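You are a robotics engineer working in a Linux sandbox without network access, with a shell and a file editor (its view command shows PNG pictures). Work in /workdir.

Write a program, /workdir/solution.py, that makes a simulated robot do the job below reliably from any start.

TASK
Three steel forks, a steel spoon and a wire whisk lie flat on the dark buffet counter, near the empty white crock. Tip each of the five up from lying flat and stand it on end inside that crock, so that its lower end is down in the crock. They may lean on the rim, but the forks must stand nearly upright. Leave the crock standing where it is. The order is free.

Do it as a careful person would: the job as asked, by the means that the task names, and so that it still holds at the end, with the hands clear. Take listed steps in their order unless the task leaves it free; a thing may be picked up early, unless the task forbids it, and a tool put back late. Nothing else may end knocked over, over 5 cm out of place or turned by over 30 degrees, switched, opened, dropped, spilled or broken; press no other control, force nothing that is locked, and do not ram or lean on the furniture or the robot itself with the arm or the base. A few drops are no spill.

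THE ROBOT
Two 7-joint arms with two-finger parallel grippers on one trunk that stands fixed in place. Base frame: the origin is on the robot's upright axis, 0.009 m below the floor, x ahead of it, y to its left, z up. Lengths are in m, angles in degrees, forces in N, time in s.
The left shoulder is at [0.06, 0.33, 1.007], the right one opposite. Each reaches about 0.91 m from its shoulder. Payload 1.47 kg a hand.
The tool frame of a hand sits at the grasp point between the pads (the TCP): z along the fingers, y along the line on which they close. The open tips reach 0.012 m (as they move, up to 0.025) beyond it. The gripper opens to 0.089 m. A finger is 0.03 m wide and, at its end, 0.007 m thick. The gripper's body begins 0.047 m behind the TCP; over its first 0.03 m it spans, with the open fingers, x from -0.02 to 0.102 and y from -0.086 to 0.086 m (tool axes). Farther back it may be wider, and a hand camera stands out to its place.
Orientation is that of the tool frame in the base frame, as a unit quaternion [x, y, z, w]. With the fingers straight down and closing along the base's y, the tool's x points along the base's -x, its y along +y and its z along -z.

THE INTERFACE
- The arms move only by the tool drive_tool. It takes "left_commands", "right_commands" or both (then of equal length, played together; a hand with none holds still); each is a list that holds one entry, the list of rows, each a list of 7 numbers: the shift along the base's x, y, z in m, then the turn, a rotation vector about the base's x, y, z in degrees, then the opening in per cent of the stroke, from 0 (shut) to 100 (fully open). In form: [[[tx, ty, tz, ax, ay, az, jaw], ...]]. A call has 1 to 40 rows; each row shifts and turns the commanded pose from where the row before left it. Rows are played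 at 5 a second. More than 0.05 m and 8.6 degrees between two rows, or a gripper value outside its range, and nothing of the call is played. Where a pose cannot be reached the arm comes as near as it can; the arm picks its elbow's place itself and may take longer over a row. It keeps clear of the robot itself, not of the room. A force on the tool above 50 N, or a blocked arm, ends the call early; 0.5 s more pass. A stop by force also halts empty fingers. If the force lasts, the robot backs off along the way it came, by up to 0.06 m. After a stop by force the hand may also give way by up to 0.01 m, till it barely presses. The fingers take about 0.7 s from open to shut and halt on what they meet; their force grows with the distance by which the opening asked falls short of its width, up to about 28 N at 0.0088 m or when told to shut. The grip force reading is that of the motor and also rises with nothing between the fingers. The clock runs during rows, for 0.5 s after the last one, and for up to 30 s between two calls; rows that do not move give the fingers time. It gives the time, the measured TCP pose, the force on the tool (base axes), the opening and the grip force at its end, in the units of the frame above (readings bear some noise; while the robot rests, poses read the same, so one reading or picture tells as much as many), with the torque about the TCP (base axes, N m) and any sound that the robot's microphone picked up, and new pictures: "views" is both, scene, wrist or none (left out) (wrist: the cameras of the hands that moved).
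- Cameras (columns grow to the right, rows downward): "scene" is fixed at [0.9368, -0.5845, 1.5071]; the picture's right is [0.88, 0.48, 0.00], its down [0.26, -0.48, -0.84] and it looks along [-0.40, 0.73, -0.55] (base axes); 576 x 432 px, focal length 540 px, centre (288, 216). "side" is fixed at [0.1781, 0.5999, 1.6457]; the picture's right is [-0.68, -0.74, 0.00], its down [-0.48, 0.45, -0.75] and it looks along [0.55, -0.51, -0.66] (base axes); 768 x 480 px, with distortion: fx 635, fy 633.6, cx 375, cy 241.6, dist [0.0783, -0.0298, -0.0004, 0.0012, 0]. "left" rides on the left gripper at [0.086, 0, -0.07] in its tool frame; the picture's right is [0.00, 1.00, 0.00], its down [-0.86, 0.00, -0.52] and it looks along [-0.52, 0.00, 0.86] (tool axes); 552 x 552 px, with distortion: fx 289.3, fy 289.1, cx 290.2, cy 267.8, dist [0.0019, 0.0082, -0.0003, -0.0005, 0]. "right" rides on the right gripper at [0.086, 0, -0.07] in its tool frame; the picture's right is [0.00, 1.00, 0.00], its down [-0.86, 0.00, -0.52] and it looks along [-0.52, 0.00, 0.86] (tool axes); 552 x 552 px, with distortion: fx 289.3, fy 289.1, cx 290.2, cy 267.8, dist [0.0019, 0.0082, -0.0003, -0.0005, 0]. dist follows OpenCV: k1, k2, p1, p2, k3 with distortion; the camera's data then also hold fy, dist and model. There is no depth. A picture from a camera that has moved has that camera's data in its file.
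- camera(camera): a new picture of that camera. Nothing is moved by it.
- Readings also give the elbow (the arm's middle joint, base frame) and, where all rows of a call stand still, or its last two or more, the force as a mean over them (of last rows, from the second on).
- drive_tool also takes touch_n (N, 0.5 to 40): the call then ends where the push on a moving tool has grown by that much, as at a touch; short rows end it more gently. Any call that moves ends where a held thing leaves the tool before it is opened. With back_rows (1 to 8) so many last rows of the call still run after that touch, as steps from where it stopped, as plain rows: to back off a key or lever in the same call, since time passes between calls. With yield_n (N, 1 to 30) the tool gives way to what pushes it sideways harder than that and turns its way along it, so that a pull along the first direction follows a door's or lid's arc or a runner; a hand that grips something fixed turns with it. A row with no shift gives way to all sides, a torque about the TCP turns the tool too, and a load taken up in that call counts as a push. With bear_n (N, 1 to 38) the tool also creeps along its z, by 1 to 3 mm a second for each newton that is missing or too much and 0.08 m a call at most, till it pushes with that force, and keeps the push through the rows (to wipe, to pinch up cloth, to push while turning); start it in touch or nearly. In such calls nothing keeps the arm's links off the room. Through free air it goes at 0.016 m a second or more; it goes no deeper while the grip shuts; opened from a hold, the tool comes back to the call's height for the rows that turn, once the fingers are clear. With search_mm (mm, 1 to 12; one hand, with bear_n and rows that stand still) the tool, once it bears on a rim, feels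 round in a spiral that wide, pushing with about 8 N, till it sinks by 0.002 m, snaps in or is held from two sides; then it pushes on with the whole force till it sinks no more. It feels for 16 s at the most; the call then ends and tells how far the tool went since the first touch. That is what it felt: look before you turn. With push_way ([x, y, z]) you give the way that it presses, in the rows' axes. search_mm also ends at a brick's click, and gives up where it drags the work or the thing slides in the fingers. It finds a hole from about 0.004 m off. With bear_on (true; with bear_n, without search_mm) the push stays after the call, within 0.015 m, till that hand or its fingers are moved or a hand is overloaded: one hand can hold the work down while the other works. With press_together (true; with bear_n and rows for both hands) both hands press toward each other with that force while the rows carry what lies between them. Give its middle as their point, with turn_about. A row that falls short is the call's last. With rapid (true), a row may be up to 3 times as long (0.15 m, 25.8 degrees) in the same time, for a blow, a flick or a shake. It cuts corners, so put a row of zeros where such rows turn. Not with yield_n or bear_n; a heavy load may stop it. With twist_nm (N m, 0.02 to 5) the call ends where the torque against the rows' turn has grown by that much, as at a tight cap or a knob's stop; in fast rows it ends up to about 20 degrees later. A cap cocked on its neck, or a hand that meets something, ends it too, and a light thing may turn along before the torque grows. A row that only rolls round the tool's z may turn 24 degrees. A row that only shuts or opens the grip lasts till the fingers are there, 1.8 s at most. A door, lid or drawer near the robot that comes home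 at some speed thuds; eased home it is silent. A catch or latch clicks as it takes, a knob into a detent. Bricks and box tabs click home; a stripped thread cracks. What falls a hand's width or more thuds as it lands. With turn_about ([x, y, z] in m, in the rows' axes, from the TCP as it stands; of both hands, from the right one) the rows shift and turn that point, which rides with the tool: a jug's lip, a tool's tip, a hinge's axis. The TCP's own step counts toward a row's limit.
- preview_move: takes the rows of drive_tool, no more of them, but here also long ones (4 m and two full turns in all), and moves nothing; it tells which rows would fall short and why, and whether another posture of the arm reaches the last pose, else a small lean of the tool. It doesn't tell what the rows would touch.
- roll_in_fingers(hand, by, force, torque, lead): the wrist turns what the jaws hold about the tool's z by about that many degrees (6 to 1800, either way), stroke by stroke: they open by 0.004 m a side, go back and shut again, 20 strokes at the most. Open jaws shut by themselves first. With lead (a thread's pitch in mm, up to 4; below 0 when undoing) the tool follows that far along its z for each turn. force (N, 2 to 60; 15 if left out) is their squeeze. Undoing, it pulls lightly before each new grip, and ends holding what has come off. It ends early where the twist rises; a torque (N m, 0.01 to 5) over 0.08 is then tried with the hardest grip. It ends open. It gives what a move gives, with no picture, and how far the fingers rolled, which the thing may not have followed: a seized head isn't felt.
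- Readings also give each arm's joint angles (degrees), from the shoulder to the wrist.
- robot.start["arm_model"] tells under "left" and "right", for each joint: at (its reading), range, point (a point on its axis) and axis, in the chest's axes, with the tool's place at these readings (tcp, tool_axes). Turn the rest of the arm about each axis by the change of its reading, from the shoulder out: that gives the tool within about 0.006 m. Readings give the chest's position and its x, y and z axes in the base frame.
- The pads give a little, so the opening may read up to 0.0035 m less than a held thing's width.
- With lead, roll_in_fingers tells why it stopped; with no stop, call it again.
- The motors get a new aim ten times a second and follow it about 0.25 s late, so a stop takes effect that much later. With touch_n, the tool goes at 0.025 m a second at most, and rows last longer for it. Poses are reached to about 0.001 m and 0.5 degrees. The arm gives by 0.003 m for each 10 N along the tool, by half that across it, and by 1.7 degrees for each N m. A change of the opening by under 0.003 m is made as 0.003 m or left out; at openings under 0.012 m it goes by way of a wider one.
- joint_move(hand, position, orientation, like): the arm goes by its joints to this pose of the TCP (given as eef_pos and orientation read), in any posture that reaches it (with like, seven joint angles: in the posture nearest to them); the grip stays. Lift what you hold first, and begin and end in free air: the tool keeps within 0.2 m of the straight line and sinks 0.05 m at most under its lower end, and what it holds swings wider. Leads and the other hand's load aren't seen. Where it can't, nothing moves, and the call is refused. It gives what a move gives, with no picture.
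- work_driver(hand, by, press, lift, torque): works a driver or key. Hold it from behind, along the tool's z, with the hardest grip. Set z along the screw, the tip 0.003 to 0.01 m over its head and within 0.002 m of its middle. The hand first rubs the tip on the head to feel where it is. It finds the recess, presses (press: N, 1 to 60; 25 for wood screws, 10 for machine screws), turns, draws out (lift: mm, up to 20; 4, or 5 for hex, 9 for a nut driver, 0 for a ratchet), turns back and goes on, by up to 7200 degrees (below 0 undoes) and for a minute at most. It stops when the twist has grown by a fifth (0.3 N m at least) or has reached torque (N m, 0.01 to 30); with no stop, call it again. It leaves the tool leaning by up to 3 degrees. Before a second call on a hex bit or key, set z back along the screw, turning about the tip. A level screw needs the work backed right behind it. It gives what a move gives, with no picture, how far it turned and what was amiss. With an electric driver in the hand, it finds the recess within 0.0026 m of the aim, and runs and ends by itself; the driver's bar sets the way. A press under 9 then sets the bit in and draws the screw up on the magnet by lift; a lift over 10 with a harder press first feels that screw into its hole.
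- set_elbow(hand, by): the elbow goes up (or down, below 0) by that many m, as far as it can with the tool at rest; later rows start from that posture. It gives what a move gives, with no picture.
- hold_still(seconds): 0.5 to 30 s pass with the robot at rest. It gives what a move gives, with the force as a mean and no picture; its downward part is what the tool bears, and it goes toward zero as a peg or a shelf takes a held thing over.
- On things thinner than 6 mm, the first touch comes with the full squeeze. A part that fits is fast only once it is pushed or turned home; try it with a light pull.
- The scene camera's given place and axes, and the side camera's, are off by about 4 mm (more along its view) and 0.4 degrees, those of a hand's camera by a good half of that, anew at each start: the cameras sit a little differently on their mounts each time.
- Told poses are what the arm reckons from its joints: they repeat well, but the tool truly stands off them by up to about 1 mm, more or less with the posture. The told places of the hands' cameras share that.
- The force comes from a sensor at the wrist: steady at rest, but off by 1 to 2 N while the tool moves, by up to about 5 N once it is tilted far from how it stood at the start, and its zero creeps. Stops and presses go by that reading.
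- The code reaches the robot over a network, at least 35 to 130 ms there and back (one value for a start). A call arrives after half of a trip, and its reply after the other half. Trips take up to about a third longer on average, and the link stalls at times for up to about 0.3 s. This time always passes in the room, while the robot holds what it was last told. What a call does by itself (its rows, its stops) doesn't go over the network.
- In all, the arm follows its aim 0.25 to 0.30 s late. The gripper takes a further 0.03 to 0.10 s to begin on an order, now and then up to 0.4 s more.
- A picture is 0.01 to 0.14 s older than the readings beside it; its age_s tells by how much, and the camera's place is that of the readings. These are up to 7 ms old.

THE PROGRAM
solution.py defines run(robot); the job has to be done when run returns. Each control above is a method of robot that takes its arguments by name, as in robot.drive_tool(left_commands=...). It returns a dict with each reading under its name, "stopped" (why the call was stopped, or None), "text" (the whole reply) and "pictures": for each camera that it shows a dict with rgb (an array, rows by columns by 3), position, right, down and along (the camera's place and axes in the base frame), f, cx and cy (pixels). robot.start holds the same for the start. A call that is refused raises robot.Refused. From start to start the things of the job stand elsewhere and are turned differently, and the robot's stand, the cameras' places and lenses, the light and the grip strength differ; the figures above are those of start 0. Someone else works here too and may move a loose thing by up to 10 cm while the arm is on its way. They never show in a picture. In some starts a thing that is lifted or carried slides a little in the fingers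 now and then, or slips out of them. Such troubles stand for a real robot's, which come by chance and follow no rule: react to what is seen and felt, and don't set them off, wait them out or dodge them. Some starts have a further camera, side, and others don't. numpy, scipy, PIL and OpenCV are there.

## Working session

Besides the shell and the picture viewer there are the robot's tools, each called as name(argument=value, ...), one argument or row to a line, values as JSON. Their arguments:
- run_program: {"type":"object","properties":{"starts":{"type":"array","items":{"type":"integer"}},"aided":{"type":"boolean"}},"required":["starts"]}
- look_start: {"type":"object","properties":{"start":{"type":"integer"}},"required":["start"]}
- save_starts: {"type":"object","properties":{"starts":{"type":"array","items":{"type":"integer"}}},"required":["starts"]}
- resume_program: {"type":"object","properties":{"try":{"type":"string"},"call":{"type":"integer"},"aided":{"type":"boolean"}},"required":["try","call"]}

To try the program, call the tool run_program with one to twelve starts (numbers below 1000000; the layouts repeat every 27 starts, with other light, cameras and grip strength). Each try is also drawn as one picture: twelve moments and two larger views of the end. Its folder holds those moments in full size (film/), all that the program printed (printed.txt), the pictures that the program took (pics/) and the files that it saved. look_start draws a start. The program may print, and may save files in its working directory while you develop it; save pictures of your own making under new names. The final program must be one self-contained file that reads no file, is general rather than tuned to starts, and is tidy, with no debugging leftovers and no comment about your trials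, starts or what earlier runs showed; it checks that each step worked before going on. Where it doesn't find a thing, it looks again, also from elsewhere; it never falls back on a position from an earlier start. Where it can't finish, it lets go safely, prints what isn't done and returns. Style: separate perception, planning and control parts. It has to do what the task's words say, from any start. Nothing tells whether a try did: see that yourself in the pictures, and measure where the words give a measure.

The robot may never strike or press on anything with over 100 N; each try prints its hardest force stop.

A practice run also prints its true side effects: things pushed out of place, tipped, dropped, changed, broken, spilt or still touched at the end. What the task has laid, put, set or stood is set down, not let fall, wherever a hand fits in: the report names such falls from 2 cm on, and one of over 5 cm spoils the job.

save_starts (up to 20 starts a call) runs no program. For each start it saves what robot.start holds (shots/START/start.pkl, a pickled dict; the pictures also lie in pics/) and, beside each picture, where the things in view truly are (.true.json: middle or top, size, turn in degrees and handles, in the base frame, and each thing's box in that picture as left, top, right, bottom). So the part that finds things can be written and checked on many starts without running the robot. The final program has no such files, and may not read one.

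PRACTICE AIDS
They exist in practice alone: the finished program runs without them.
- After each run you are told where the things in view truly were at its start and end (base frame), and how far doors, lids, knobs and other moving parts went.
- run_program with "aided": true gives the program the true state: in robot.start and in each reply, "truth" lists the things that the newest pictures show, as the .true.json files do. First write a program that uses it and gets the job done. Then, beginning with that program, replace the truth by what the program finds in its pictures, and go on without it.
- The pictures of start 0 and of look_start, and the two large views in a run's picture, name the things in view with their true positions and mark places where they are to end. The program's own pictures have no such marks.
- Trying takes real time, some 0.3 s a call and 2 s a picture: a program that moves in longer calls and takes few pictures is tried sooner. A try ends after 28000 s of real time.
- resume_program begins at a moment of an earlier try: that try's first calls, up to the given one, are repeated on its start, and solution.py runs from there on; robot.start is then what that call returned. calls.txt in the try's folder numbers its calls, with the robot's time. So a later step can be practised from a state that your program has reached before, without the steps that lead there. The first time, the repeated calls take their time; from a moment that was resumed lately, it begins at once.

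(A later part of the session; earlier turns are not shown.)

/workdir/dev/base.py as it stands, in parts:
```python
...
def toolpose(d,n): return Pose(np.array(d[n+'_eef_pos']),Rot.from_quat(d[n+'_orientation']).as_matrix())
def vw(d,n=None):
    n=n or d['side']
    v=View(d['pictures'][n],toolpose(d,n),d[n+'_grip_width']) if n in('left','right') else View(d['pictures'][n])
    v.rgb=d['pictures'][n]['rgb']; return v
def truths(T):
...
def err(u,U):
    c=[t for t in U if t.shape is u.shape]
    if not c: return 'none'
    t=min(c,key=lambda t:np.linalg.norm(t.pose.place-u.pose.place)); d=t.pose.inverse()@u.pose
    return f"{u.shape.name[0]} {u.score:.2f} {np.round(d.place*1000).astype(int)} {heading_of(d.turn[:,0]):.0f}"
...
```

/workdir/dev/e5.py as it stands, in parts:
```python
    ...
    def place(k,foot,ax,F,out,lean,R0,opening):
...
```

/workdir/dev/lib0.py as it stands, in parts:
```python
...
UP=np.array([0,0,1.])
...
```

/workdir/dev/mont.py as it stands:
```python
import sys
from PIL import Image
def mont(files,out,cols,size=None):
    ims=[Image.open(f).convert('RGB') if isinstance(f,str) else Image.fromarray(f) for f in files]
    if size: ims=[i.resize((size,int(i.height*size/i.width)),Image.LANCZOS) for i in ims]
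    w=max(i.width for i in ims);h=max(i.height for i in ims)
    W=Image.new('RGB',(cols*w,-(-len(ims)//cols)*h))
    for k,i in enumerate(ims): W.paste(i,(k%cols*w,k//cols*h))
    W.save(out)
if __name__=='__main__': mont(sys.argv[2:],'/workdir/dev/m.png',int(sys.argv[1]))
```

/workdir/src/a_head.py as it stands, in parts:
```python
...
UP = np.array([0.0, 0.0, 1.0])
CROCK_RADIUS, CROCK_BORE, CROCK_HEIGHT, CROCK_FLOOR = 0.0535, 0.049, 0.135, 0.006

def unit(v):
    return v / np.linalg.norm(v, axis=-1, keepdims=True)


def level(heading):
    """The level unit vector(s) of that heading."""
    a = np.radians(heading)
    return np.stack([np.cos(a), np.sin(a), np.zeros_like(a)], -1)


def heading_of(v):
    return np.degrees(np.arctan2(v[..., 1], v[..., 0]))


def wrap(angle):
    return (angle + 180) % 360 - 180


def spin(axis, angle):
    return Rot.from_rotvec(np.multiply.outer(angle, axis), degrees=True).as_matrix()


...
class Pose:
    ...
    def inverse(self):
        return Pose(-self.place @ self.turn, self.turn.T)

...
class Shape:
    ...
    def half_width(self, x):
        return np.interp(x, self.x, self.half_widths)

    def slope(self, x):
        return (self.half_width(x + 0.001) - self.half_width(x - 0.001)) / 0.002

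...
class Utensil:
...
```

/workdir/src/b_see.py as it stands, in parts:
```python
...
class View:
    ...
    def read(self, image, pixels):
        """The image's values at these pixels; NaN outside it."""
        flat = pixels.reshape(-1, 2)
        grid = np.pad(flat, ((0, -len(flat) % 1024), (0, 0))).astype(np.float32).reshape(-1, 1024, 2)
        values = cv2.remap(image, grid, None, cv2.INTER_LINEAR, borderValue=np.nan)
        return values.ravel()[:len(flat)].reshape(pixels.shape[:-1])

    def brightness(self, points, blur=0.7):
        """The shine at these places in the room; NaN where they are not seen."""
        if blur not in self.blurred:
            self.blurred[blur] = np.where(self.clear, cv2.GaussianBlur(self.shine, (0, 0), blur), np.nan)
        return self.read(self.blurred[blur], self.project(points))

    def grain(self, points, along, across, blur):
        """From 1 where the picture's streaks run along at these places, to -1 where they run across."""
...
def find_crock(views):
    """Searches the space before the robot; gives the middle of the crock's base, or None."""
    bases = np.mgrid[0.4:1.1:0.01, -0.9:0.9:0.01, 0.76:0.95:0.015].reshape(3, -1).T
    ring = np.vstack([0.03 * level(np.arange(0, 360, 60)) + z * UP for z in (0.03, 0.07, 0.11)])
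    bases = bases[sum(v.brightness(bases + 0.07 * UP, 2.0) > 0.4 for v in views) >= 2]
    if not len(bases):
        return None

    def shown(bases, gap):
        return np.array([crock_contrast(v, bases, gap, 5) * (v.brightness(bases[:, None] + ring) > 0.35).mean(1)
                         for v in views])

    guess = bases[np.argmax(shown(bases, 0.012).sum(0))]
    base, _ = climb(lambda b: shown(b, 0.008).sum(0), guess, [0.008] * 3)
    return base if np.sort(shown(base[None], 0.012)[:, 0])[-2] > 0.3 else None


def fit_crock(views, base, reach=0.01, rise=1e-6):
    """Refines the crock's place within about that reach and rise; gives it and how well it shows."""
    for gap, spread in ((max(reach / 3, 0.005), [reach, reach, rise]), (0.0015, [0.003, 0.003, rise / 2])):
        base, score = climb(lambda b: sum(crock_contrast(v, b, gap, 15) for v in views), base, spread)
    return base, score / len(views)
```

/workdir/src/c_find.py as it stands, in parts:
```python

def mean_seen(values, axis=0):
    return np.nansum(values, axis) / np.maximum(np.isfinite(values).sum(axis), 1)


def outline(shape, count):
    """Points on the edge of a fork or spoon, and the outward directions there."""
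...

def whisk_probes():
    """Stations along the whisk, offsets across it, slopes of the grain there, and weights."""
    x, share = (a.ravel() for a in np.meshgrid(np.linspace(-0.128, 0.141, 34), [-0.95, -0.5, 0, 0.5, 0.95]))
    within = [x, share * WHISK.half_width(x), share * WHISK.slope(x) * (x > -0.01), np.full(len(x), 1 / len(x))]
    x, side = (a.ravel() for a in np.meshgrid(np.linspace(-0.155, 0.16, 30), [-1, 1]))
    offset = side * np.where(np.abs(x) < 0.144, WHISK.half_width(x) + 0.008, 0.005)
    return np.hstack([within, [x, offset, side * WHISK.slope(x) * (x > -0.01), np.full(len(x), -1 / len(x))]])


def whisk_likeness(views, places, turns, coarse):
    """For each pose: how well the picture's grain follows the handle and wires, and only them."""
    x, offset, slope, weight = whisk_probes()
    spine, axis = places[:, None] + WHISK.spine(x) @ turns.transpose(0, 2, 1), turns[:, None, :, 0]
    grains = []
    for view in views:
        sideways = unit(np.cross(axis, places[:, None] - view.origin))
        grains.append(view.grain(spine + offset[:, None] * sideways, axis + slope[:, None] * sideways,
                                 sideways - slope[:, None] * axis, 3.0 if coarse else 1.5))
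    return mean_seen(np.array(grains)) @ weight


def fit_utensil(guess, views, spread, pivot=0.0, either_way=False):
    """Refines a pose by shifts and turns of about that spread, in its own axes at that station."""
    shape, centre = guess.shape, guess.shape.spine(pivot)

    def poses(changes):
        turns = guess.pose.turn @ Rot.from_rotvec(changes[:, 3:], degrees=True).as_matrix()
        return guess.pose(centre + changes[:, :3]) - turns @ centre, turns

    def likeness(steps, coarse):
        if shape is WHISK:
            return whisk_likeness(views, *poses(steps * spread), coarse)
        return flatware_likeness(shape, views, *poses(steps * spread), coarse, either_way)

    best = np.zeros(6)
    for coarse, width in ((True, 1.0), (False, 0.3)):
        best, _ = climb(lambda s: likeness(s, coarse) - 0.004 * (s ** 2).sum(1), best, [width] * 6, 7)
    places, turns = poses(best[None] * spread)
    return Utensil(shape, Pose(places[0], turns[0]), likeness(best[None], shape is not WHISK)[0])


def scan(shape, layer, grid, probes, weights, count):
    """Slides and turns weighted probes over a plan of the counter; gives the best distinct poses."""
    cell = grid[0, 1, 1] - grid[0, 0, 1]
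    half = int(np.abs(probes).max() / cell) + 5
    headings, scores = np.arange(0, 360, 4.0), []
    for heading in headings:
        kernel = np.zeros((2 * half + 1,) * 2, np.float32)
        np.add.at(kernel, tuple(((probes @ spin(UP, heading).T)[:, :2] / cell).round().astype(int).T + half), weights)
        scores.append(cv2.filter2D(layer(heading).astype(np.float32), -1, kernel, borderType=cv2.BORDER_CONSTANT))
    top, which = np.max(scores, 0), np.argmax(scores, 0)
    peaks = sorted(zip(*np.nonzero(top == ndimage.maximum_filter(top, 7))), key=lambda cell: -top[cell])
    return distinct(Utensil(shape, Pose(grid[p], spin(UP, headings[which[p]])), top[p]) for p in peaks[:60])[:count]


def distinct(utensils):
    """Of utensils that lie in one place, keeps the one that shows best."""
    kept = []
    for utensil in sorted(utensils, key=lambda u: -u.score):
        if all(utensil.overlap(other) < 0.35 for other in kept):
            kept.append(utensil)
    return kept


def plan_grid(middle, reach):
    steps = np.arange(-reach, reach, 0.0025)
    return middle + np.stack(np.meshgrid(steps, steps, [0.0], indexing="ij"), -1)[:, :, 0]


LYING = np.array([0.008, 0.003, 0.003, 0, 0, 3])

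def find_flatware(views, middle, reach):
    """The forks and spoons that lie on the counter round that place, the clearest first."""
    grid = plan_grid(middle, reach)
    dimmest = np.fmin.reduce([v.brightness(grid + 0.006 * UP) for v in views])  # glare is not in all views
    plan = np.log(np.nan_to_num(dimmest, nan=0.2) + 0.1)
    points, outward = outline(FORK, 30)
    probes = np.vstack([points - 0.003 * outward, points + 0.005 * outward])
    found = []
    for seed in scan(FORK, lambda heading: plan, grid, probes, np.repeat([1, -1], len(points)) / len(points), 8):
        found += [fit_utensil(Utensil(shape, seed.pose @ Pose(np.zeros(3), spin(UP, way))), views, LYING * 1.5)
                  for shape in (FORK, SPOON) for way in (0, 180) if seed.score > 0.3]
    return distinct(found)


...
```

View /workdir/dev/m.png

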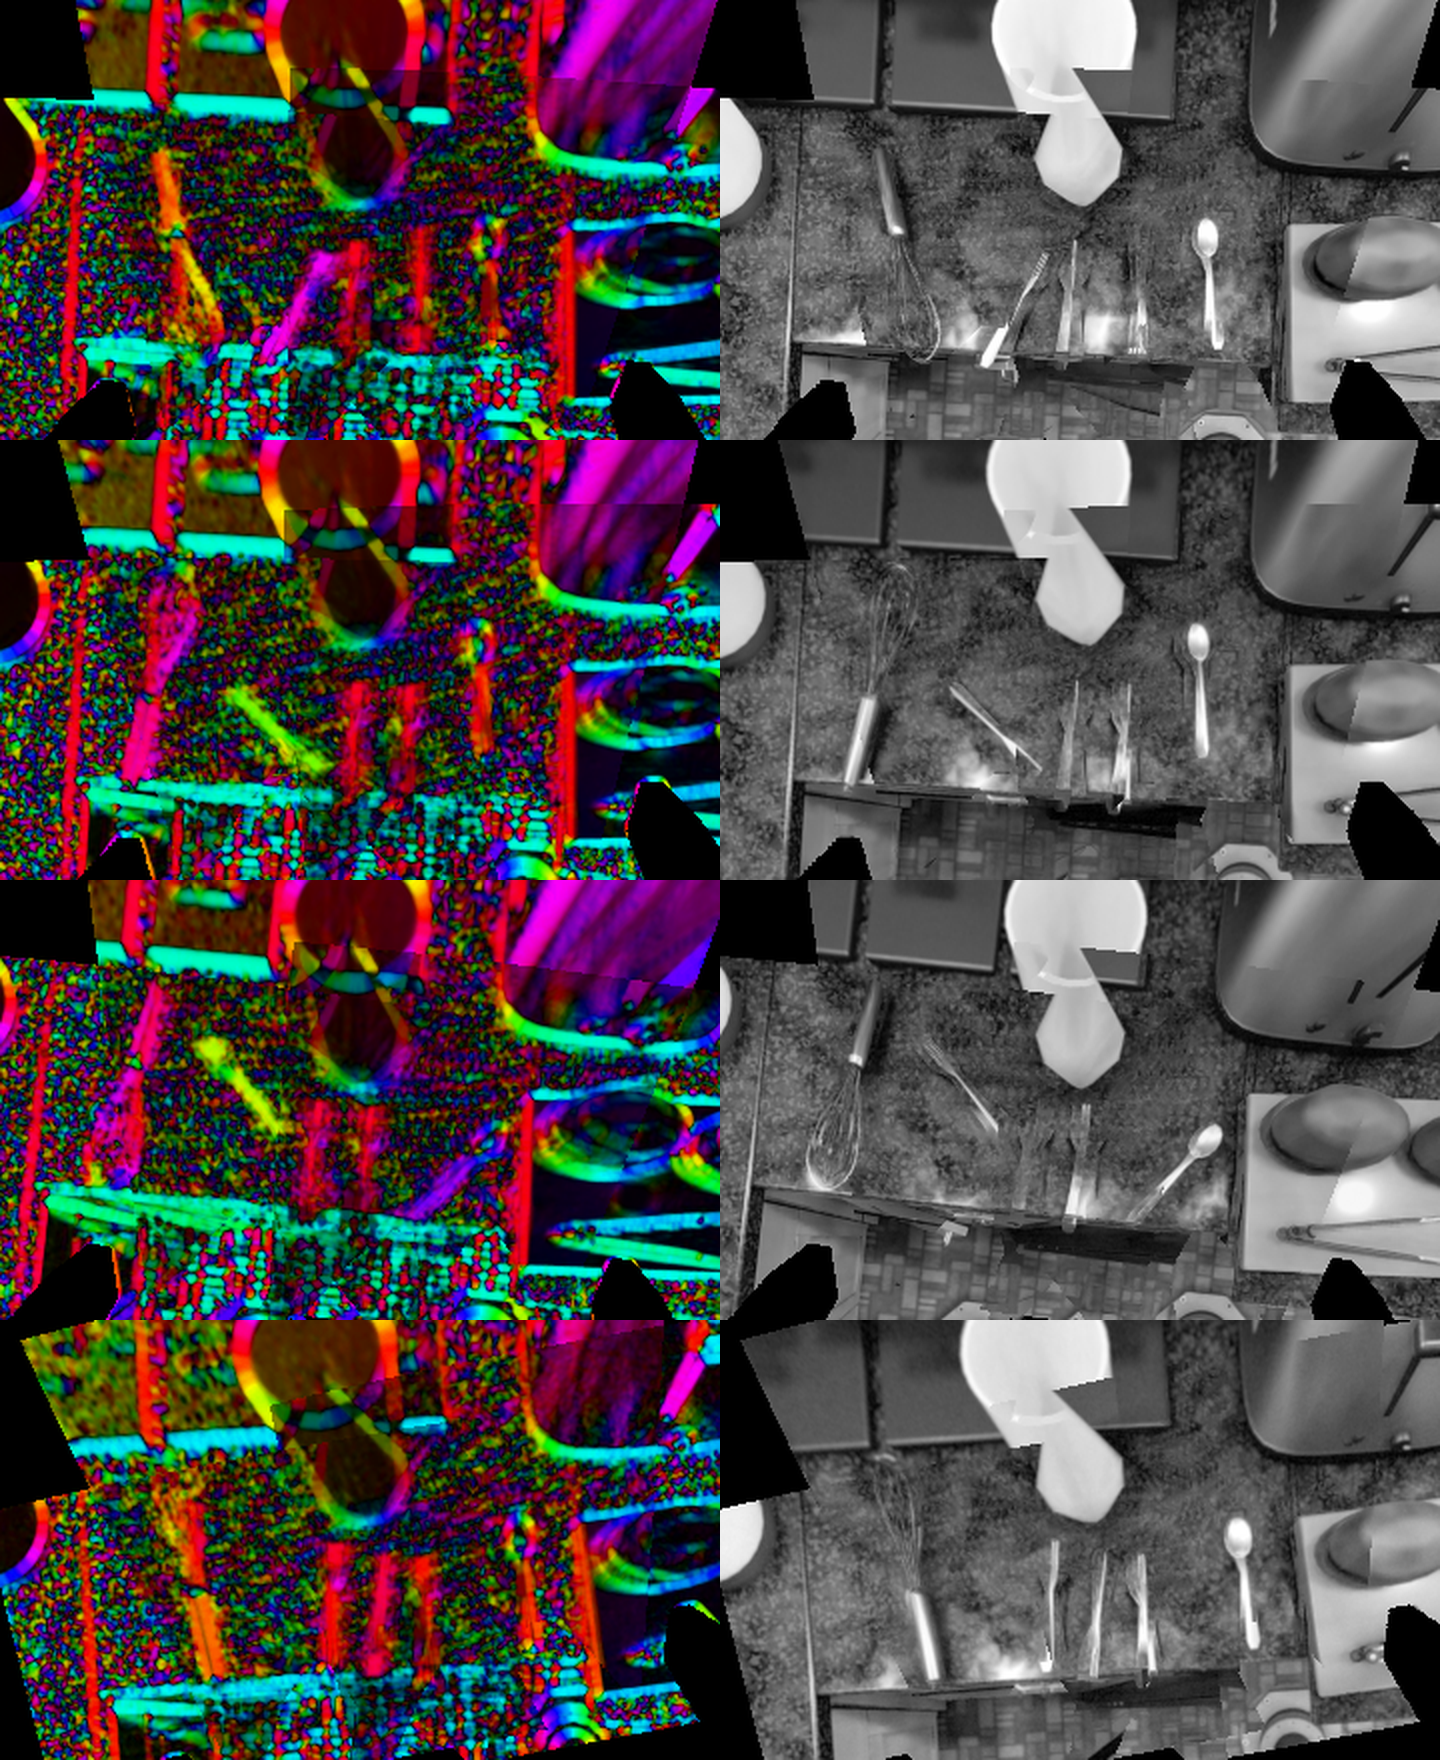

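```bash
cd /workdir && python3 - <<'E'
s=open('/workdir/src/c_find.py').read()
a=s.index('def whisk_probes'); b=s.index('def fit_utensil')
s=s[:a]+'''def whisk_probes():
    """Stations along the whisk, offsets across it, the directions of the grain there, and weights."""
    def patch(x, shares, weight, fan=0, margin=0.0, angle=0.0):
        x, share = (a.ravel() for a in np.meshgrid(x, shares))
        return [x, share * (WHISK.half_width(x) + margin),
                angle + fan * np.degrees(np.arctan(share * WHISK.slope(x))), np.full(len(x), weight / len(x))]

    handle, wires = np.linspace(-0.127, -0.027, 10), np.linspace(-0.005, 0.14, 20)
    return np.hstack([patch(handle, [-0.9, -0.3, 0.3, 0.9], 0.4),
                      patch(handle, [-1, 1], -0.4, margin=0.008),
                      patch([-0.133, -0.018, 0.141], [-0.5, 0.5], 0.06, angle=90),
                      patch(wires, [-0.95, -0.6, 0.6, 0.95], 1.3, fan=1),
                      patch(wires, [-0.95, -0.6, 0.6, 0.95], -0.8, fan=-1),  # a straight edge does not fan out
                      patch(wires, [-1, 1], -0.5, fan=1, margin=0.008)])


def whisk_likeness(views, places, turns, coarse):
    """For each pose: how well the pictures' grain follows the handle and wires, and only them."""
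    x, offset, angle, weight = whisk_probes()
    cos, sin, _ = level(angle).T[..., None]
    spine, axis = places[:, None] + WHISK.spine(x) @ turns.transpose(0, 2, 1), turns[:, None, :, 0]
    grains = []
    for view in views:
        sideways = unit(np.cross(axis, places[:, None] - view.origin))
        grains.append(view.grain(spine + offset[:, None] * sideways, cos * axis + sin * sideways,
                                 cos * sideways - sin * axis, 3.0 if coarse else 1.5))
    return mean_seen(np.array(grains)) @ weight


'''+s[b:]
a=s.index('def scan'); b=s.index('def distinct')
s=s[:a]+'''def scan(shape, grid, plans, probes, weights):
    """Slides and turns probes over plans of the counter; gives the poses of highest weighted sum."""
    half = int(np.abs(probes).max() / CELL) + 5
    headings, scores = np.arange(0, 360, 4.0), []
    for heading in headings:
        cells = tuple(((probes @ spin(UP, heading).T)[:, :2] / CELL).round().astype(int).T + half)
        scores.append(0)
        for plan, weight in zip(plans, weights(heading)):
            kernel = np.zeros((2 * half + 1,) * 2, np.float32)
            np.add.at(kernel, cells, weight)
            scores[-1] += cv2.filter2D(plan.astype(np.float32), -1, kernel, borderType=cv2.BORDER_CONSTANT)
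    top, which = np.max(scores, 0), np.argmax(scores, 0)
    peaks = sorted(zip(*np.nonzero(top == ndimage.maximum_filter(top, 7))), key=lambda cell: -top[cell])
    return distinct(Utensil(shape, Pose(grid[p], spin(UP, headings[which[p]])), top[p]) for p in peaks[:60])


'''+s[b:]
a=s.index('def plan_grid'); b=s.index('LYING =')
s=s[:a]+'''def plan_grid(middle, heading, near, far, half_width):
    """Places on the counter in rows across that heading."""
    return middle + np.moveaxis(np.mgrid[near:far:CELL, -half_width:half_width:CELL], 0, -1) @ spin(UP, heading).T[:2]


def plan_grain(views, grid):
    """The grain at these places, along the base's x and along its diagonal."""
    return [mean_seen(np.array([v.grain(grid, level(a), level(a + 90), 2.0) for v in views])) for a in (0.0, 45.0)]


def find_counter(views, crock):
    """The pose of the counter's front edge before the crock; its x points into the counter."""
    heading = heading_of(crock)
    square, slant = plan_grain(views, plan_grid(crock, heading, -0.35, 0.15, 0.4))
    heading += wrap(np.angle(((square + 1j * slant) ** 2).sum(), deg=True) - 4 * heading) / 4
    grid = plan_grid(crock, heading, -0.45, -0.12, 0.3)
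    streaks = (np.dstack(plan_grain(views, grid)) @ level(2 * heading + 180)[:2]).mean(1)
    return Pose(grid[np.nonzero(streaks > 0.8 * streaks.max())[0][-1]].mean(0), spin(UP, heading))


'''+s[b:]
a=s.index('def find_flatware')
s=s[:a]+'''def search_grid(counter):
    return plan_grid(counter.place, heading_of(counter.turn[:, 0]), -0.06, 0.44, 0.55)


def on_counter(utensil, counter):
    return counter.inverse()(utensil.pose.place)[0] > 0.005


def find_flatware(views, counter):
    """What looks like a fork or spoon lying on the counter, the clearest first."""
    grid = search_grid(counter)
    dimmest = np.fmin.reduce([v.brightness(grid + 0.006 * UP) for v in views])  # glare is not in all views
    points, outward = outline(FORK, 30)
    seeds = scan(FORK, grid, [np.nan_to_num(np.log((dimmest + 0.1) / 0.3))],
                 np.vstack([points - 0.003 * outward, points + 0.005 * outward]),
                 lambda heading: [np.repeat([1, -1], len(points)) / len(points)])
    seeds = [seed for seed in seeds if seed.score > 0.3 and on_counter(seed, counter)][:7]
    return distinct(fit_utensil(Utensil(shape, seed.pose @ Pose(np.zeros(3), spin(UP, way))), views, LYING * 1.5)
                    for seed in seeds for shape in (FORK, SPOON) for way in (0, 180))


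def find_whisk(views, counter):
    """What looks like the whisk lying on the counter, the clearest first."""
    grid = search_grid(counter)
    x, offset, angle, weight = whisk_probes()
    seeds = scan(WHISK, grid, plan_grain(views, grid + 0.02 * UP), np.column_stack([x, offset, 0 * x]),
                 lambda heading: level(2 * (heading + angle)).T * weight)
    return distinct(fit_utensil(seed, views, LYING) for seed in seeds[:4] if on_counter(seed, counter))

'''
s=s.replace("\ndef mean_seen","\nCELL = 0.0025\n\n\ndef mean_seen")
open('/workdir/src/c_find.py','w').write(s)
s=open('/workdir/src/b_see.py').read()
s=s.replace("return base if np.sort(shown(base[None], 0.012)[:, 0])[-2] > 0.3 else None","return base if shown(base[None], 0.008).max() > 0.5 else None")
open('/workdir/src/b_see.py','w').write(s)
E
cat > dev/ev2.py <<'E'
exec(open('dev/base.py').read())
for f in sorted(glob.glob('runs/010_*/log.pkl')):
    L=pickle.load(open(f,'rb')); C,U=truths(L['sv1']['truth'])
    t=time.time()
    b=find_crock([vw(L['start'],'scene'),vw(L['high_left']),vw(L['high_right'])])
    V=[vw(L[f'sv{i}']) for i in range(3)]
    b2,sc=fit_crock(V,b,0.01,0.01); K=find_counter(V,b2); t1=time.time()
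    F=find_flatware(V,K); t2=time.time()
    W=find_whisk(V,K); t3=time.time()
    ax=[t['axis'] for t in L['sv1']['truth'] if 'knob' in t['name']][0]
    print(f[9:16],np.round((b-C)*1000),np.round((b2-C)*1000),round(sc,2),np.round([t1-t,t2-t1,t3-t2],1),'edge',np.round(K.inverse()(C),3),round(heading_of(K.turn[:,0])-heading_of(np.array(ax)),1))
    print('   ',' | '.join(err(u,U) for u in F[:6])); print('   ',' | '.join(err(u,U) for u in W[:3]))
E
python3 dev/ev2.py
```

```text
start54 [-3.  3.  8.] [ 0.  1. -1.] 0.42 [0.7 2.2 2.5] edge [0.247 0.    0.001] 1.2
    f 0.89 [ 0  1 -4] 0 | f 0.84 [ 1  2 -4] -0 | f 0.76 [ 0  2 -4] 0 | s 0.73 [ 1  1 -4] 0 | s 0.17 [374 544  -6] 153 | s 0.17 [392  68  10] -106
    w 0.76 [-1  0  0] 0 | w 0.53 [ -45 -125   -2] 151 | w 0.41 [188 509  -3] -123
start55 [ 5. -3. -7.] [ 1. -0.  5.] 0.43 [0.7 2.3 2.4] edge [ 0.244  0.001 -0.005] -0.4
    f 0.92 [2 3 1] -0 | f 0.80 [-3 -1  1] -0 | f 0.77 [2 1 1] 0 | s 0.70 [2 1 1] -0 | f 0.34 [214 157   1] -75 | s 0.17 [365 158  16] 86
    w 0.88 [-2  3  4] 0 | w 0.50 [  -4 -145    5] 170 | w 0.41 [ 11 541   3] -104
start56 [ 0.  1. 12.] [ 3. -2.  4.] 0.39 [0.7 2.1 2.1] edge [ 0.259  0.003 -0.004] -3.5
    f 0.87 [-4  3 -2] -0 | f 0.82 [ 3  0 -1] -0 | f 0.78 [ 2 -1 -1] -0 | s 0.72 [ 3 -2 -1] -0 | f 0.54 [ -97 -149   12] 121 | f 0.31 [ 34 -90  10] 7
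    w 0.81 [5 3 1] 0 | w 0.40 [182  17   7] -76
start59 [-2. -2.  9.] [ 1. -2.  1.] 0.42 [0.7 2.3 2.5] edge [ 0.229  0.003 -0.001] -2.8
    f 0.90 [ 1 -2 -3] -0 | f 0.85 [-1 -2 -3] 0 | f 0.78 [ 0 -1 -3] -0 | s 0.75 [ 2 -1 -2] -0 | s 0.39 [ -8 420   3] 134 | s 0.18 [196 342   6] 134
    w 0.73 [1 4 3] -0 | w 0.48 [-177  625    0] 93 | w 0.48 [ 11 505   1] -168
start67 [ 3.  1. -3.] [-2.  1.  4.] 0.44 [0.7 2.3 1.7] edge [ 0.259  0.001 -0.004] -2.7
    f 0.82 [1 0 1] -0 | f 0.81 [-1  0  1] -0 | s 0.77 [1 1 2] -0 | f 0.75 [-2  0  1] -0 | f 0.55 [  16 -150    9] 154 | s 0.34 [ 116 -341    0] 134
    w 0.84 [-2  0  2] 2 | w 0.41 [170 105   3] -63
start68 [-5.  3.  8.] [-1.  1.  5.] 0.42 [0.6 2.2 2.6] edge [ 0.246  0.002 -0.005] -0.8
    f 0.18 [-30  -8   6] -129 | s 0.15 [ 66 169   3] -154 | s 0.14 [ 69 188   6] -146 | s 0.13 [14 12  7] -131 | s 0.11 [99 50 -4] 29 | s 0.10 [58 49  4] -159
    w 0.25 [186 -24  -3] -82 | w 0.23 [-260 -435    6] -170 | w 0.15 [-264 -353    3] -140
start71 [ 6. -1.  1.] [-0. -0.  4.] 0.4 [0.7 2.3 2. ] edge [ 0.265  0.001 -0.004] -4.6
    f 0.85 [0 1 0] -0 | f 0.81 [0 1 0] -0 | f 0.81 [0 1 0] -0 | s 0.74 [ 0 -1 -1] 0 | f 0.52 [125  94  15] 152 | s 0.33 [-168 -351    2] 86
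    w 0.76 [0 2 7] -0 | w 0.42 [-117  -89    6] 105 | w 0.42 [-305  467    3] 106
start72 [ 2. -3. -0.] [ 3. -2.  7.] 0.37 [0.6 2.2 2. ] edge [ 0.252  0.004 -0.007] -2.3
    f 0.84 [ 3 -1  4] -0 | f 0.81 [-4  1  4] 0 | f 0.75 [ 2 -1  3] -0 | s 0.73 [ 2 -2  4] 0 | f 0.55 [-14 160  16] 12 | s 0.39 [228 320   3] -99
    w 0.64 [ 2 -1 10] 1 | w 0.43 [  -9 -585    6] -94 | w 0.43 [173  -1  11] -95
start77 [-3. -2. 12.] [-0.  1.  4.] 0.43 [0.7 2.2 2.5] edge [ 0.255  0.001 -0.004] -1.8
    f 0.87 [-1 -1  1] -0 | f 0.83 [0 1 0] -1 | f 0.79 [1 1 1] 0 | s 0.76 [-1  0  0] 0 | f 0.52 [  39 -108   10] -174 | s 0.34 [-257 -308    1] 75
    w 0.83 [0 1 3] 0 | w 0.53 [ -54 -420    0] -177 | w 0.48 [-35 200   5] 5Traceback (most recent call last):
  File "/workdir/dev/ev2.py", line 10, in <module>
    ax=[t['axis'] for t in L['sv1']['truth'] if 'knob' in t['name']][0]
       ~~~~~~~~~~~~~~~~~~~~~~~~~~~~~~~~~~~~~~~~~~~~~~~~~~~~~~~~~~~~~^^^
IndexError: list index out of range
```

```bash
cd /workdir && python3 - <<'E'
s=open('/workdir/src/c_find.py').read()
s=s.replace('''    headings, scores = np.arange(0, 360, 4.0), []
''','''    axes = unit(np.array([grid[1, 0], grid[0, 1]]) - grid[0, 0])
    headings, scores = np.arange(0, 360, 4.0), []
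''').replace("tuple(((probes @ spin(UP, heading).T)[:, :2] / CELL).round().astype(int).T + half)","tuple((axes @ spin(UP, heading) @ probes.T / CELL).round().astype(int) + half)")
a=s.index('def find_counter'); b=s.index('LYING =')
s=s[:a]+'''def find_counter(views, crock):
    """The pose of the counter's front edge before the crock; its x points into the counter."""
    edges = []
    for heading in heading_of(crock) + np.arange(-36, 37, 1.5):
        grid = plan_grid(crock, heading, -0.4, -0.12, 0.3)[:, ::4]
        streaks = mean_seen(np.array([v.grain(grid, level(heading + 90), level(heading), 1.5) for v in views])).mean(1)
        edges.append((streaks.max(), Pose(grid[streaks.argmax()].mean(0), spin(UP, heading))))
    return max(edges, key=lambda edge: edge[0])[1]


'''+s[b:]
open('/workdir/src/c_find.py','w').write(s)
E
sed -i 's/= 0.0535, 0.049/= 0.0545, 0.049/' src/a_head.py
sed -i "s/ax=\[t\['axis'\] for t in L\['sv1'\]/ax=[t['axis'] for t in L['start']/" dev/ev2.py
cat >> dev/ev2.py <<'E'
    o=''
    for k in L:
        if k[:2] not in('lo','wh','wl'): continue
        U2=truths(L[k]['truth'])[1]; v=vw(L[k]); tp=toolpose(L[k],L[k]['side']).place
        for t in U2:
            t.pose.place[2]=C[2]
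            u=min((u for u in U if u.shape is t.shape),key=lambda u:np.linalg.norm(t.pose.place-u.pose.place))
            if np.linalg.norm(t.pose.place-u.pose.place)>0.004: print('   MOVED',k,err(t,[u])); u.pose=t.pose
        t=min(U2,key=lambda t:np.linalg.norm(t.spine()-tp,axis=1).min())
        g=min((u for u in F+W if u.shape is t.shape),key=lambda u:np.linalg.norm(t.pose.place-u.pose.place))
        o+=' | '+err(fit_utensil(g,[v],LYING*[1,1,0,1,1,1]),[t])
    print('    low',o)
E
python3 dev/ev2.py
```

```text
Traceback (most recent call last):
  File "/workdir/dev/ev2.py", line 10, in <module>
    ax=[t['axis'] for t in L['start']['truth'] if 'knob' in t['name']][0]
       ~~~~~~~~~~~~~~~~~~~~~~~~~~~~~~~~~~~~~~~~~~~~~~~~~~~~~~~~~~~~~~~^^^
IndexError: list index out of range
```

```bash
cd /workdir && sed -i "s/ax=\[t\['axis'\] for t in L\['start'\]/ax=[t['axis'] for k in L for t in L[k]/" dev/ev2.py && python3 dev/ev2.py
```

```text
start54 [-4.  3.  8.] [ 1.  1. -3.] 0.41 [0.7 1.9 1.9] edge [0.249 0.004 0.003] -0.2
    f 0.89 [ 0  1 -4] -0 | f 0.84 [ 1  1 -4] -0 | f 0.76 [ 1  2 -4] 0 | s 0.72 [ 1  1 -4] -0 | s 0.26 [382 491   0] -163 | s 0.16 [389  60  10] 69
    w 0.75 [-8  0 -4] 1 | w 0.54 [ -47 -126   -4] 151 | w 0.43 [248 598  -6] 52
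    low  | s 0.85 [ 3  1 -4] -0 | f 0.88 [ 3  1 -4] -0 | f 0.81 [ 3  1 -4] 0 | f 0.77 [ 2  2 -4] 0 | w 1.02 [ 1  0 -4] 0 | w 0.72 [-1 -1 -4] 1
start55 [ 5. -3. -8.] [2. 0. 3.] 0.42 [0.7 1.8 1.9] edge [ 0.248  0.005 -0.003] 0.3
    f 0.92 [2 3 1] -0 | f 0.80 [-3 -1  1] -0 | f 0.77 [2 1 1] -0 | s 0.70 [2 1 0] -0 | s 0.34 [255 280   0] -104 | s 0.12 [217 618  -2] 170
    w 0.88 [-2  2  3] 0 | w 0.51 [  -5 -146    3] 171 | w 0.41 [ 10 542   2] -104
   MOVED low3 f 0.00 [43 47  0] -2
    low  | s 0.87 [2 1 0] -0 | f 0.89 [-3  0  1] -0 | f 0.79 [1 0 1] 0 | f 0.16 [-37 -47   1] -4 | w 1.04 [1 0 3] 1 | w 0.73 [-6  1  3] 1
start56 [-1.  1. 11.] [ 4. -2.  2.] 0.39 [0.7 1.8 1.7] edge [ 0.246  0.007 -0.002] 0.1
    f 0.87 [-4  3 -2] -1 | f 0.82 [ 3  0 -1] -1 | f 0.78 [ 2 -1 -1] -0 | s 0.72 [ 3 -2 -1] -1 | f 0.58 [-120 -116    7] 120 | s 0.35 [214 261  -2] -106
    w 0.80 [5 3 1] 0 | w 0.50 [-62  93   3] 19 | w 0.40 [186  19   3] -76
    low  | s 0.90 [ 3 -1 -1] -1 | f 0.86 [ 3 -1 -1] -1 | f 0.79 [ 3 -1 -1] -0 | f 0.82 [-4  0 -2] -1 | w 0.75 [4 0 1] 1 | w 0.75 [3 2 1] 2
start59 [ 2. -4.  6.] [ 2. -2. -0.] 0.41 [0.6 1.7 1.6] edge [0.223 0.006 0.   ] -0.9
    f 0.90 [ 1 -2 -3] -0 | f 0.85 [-1 -2 -3] 0 | f 0.78 [ 0 -1 -3] -0 | s 0.75 [ 2 -1 -2] -1 | f 0.38 [153  19   6] 122 | s 0.37 [ -4 421  -1] 135
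    w 0.74 [ 1  5 -1] -2 | w 0.48 [-178  626   -1] 93 | w 0.21 [-167   10    0] -86
    low  | s 0.94 [ 3 -2 -2] -0 | f 0.87 [ 2 -2 -3] 0 | f 0.81 [ 2 -2 -3] 0 | f 0.77 [ 1 -1 -3] 0 | w 0.88 [-2  3 -1] -0 | w 0.73 [-3  3 -1] 1
start67 [ 3.  2. -2.] [-1.  1.  2.] 0.42 [0.7 1.8 1.7] edge [ 0.251  0.004 -0.002] 0.9
    f 0.82 [1 0 1] -0 | f 0.81 [-1  0  1] -0 | s 0.77 [1 1 2] -0 | f 0.75 [-2  0  1] -0 | f 0.55 [  16 -150   10] 154 | s 0.34 [ 110 -334    0] 133
    w 0.83 [-2  0  1] 2 | w 0.42 [ 335 -390    3] 116 | w 0.40 [172 107   5] -66
    low  | s 0.91 [4 0 2] 0 | f 0.85 [-2  0  1] -0 | f 0.77 [-2  0  1] -0 | f 0.77 [1 0 1] -0 | w 0.81 [-1  2  1] 1 | w 0.80 [-4  2  1] 1
start68 [-6.  3.  8.] [0. 0. 4.] 0.42 [0.6 1.8 2. ] edge [ 0.253  0.005 -0.004] 0.2
    f 0.87 [-2  0  4] 0 | f 0.86 [-1 -1  3] -0 | f 0.77 [-1 -1  3] 0 | s 0.73 [-1  0  4] 0 | s 0.52 [164 328  14] -178 | s 0.34 [360 182   3] -124
    w 0.78 [4 1 0] 0 | w 0.44 [-245 -532    0] -118 | w 0.41 [-186 -561    5] -125
   MOVED low0 s 0.00 [ 63 -34   0] -1
    low  | s 0.19 [-48  34   4] -3 | f 0.89 [-2  0  4] 0 | f 0.81 [-1  0  3] -0 | f 0.73 [-1 -1  3] -0 | w 0.78 [0 0 0] 1 | w 0.80 [0 0 0] 1
start71 [-2. -2. 16.] [1. 1. 3.] 0.39 [0.7 1.8 2. ] edge [ 0.249  0.005 -0.003] 0.0
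    f 0.85 [0 1 0] -0 | f 0.81 [0 1 0] -0 | f 0.81 [0 1 0] -0 | s 0.74 [ 0 -1 -1] 0 | s 0.50 [ -56 -373   10] -21 | s 0.33 [-168 -351    2] 86
    w 0.75 [-1  2  6] -0 | w 0.50 [-116  440   -1] -154 | w 0.45 [-244  494    0] 113
    low  | s 0.79 [ 0  0 -1] 1 | f 0.87 [-1  0  0] -0 | f 0.78 [-1  0  0] -0 | f 0.73 [0 1 0] -0 | w 1.01 [-1 -1  6] 0 | w 0.76 [-1  0  6] 0
start72 [ 1. -3. -1.] [ 4. -2.  5.] 0.38 [0.7 1.8 1.7] edge [ 0.246  0.007 -0.005] 0.0
    f 0.84 [ 3 -1  4] -0 | f 0.80 [-4  1  4] 0 | f 0.75 [ 2 -1  3] -0 | s 0.73 [ 2 -2  4] 0 | f 0.55 [-14 160  16] 12 | s 0.39 [228 320   3] -99
    w 0.63 [ 3 -1  6] -1 | w 0.43 [173  -1  11] -95 | w 0.43 [  67 -522    5] 86
    low  | s 0.90 [ 2 -3  4] 0 | f 0.88 [ 2 -2  3] -0 | f 0.84 [-3  2  4] 0 | f 0.81 [ 3 -2  4] -0 | w 0.69 [1 0 6] 3 | w 0.80 [ 4 -2  6] 2
start77 [-2. -2. 11.] [1. 1. 2.] 0.42 [0.7 1.8 2. ] edge [ 0.277  0.004 -0.002] -6.6
    f 0.87 [-1 -1  1] -0 | f 0.83 [0 1 0] -0 | f 0.79 [1 1 1] 0 | s 0.76 [-1  0  0] 0 | f 0.52 [  39 -109    9] -174 | s 0.35 [-259 -306   -2] 75
    w 0.83 [0 1 2] 0 | w 0.55 [ -53 -420   -3] -179 | w 0.48 [-34 200   5] 5
    low  | s 0.84 [-1  0  0] 0 | f 0.91 [1 0 0] -0 | f 0.81 [1 0 1] 0 | f 0.82 [-1  0  1] -0 | w 0.81 [1 2 2] -0 | w 0.87 [-2  1  2] -0
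start79 [-0.  0.  4.] [1. 1. 4.] 0.39 [0.6 1.8 1.7] edge [ 0.249  0.004 -0.004] 0.7
    f 0.87 [0 0 1] 0 | f 0.82 [-2  0  2] -0 | f 0.80 [0 0 1] 0 | s 0.71 [ 0 -1  2] 1 | s 0.35 [328 193  -2] -118 | s 0.09 [397  57   4] -109
    w 0.75 [-3  1  3] -1 | w 0.50 [  24 -214    5] 175 | w 0.37 [-160  -41    1] 73
    low  | s 0.85 [1 0 2] 1 | f 0.88 [-2  0  2] -0 | f 0.82 [1 0 1] 1 | f 0.64 [2 0 1] 1 | w 1.08 [-1  1  3] 0 | w 0.75 [-1  0  3] 1
```

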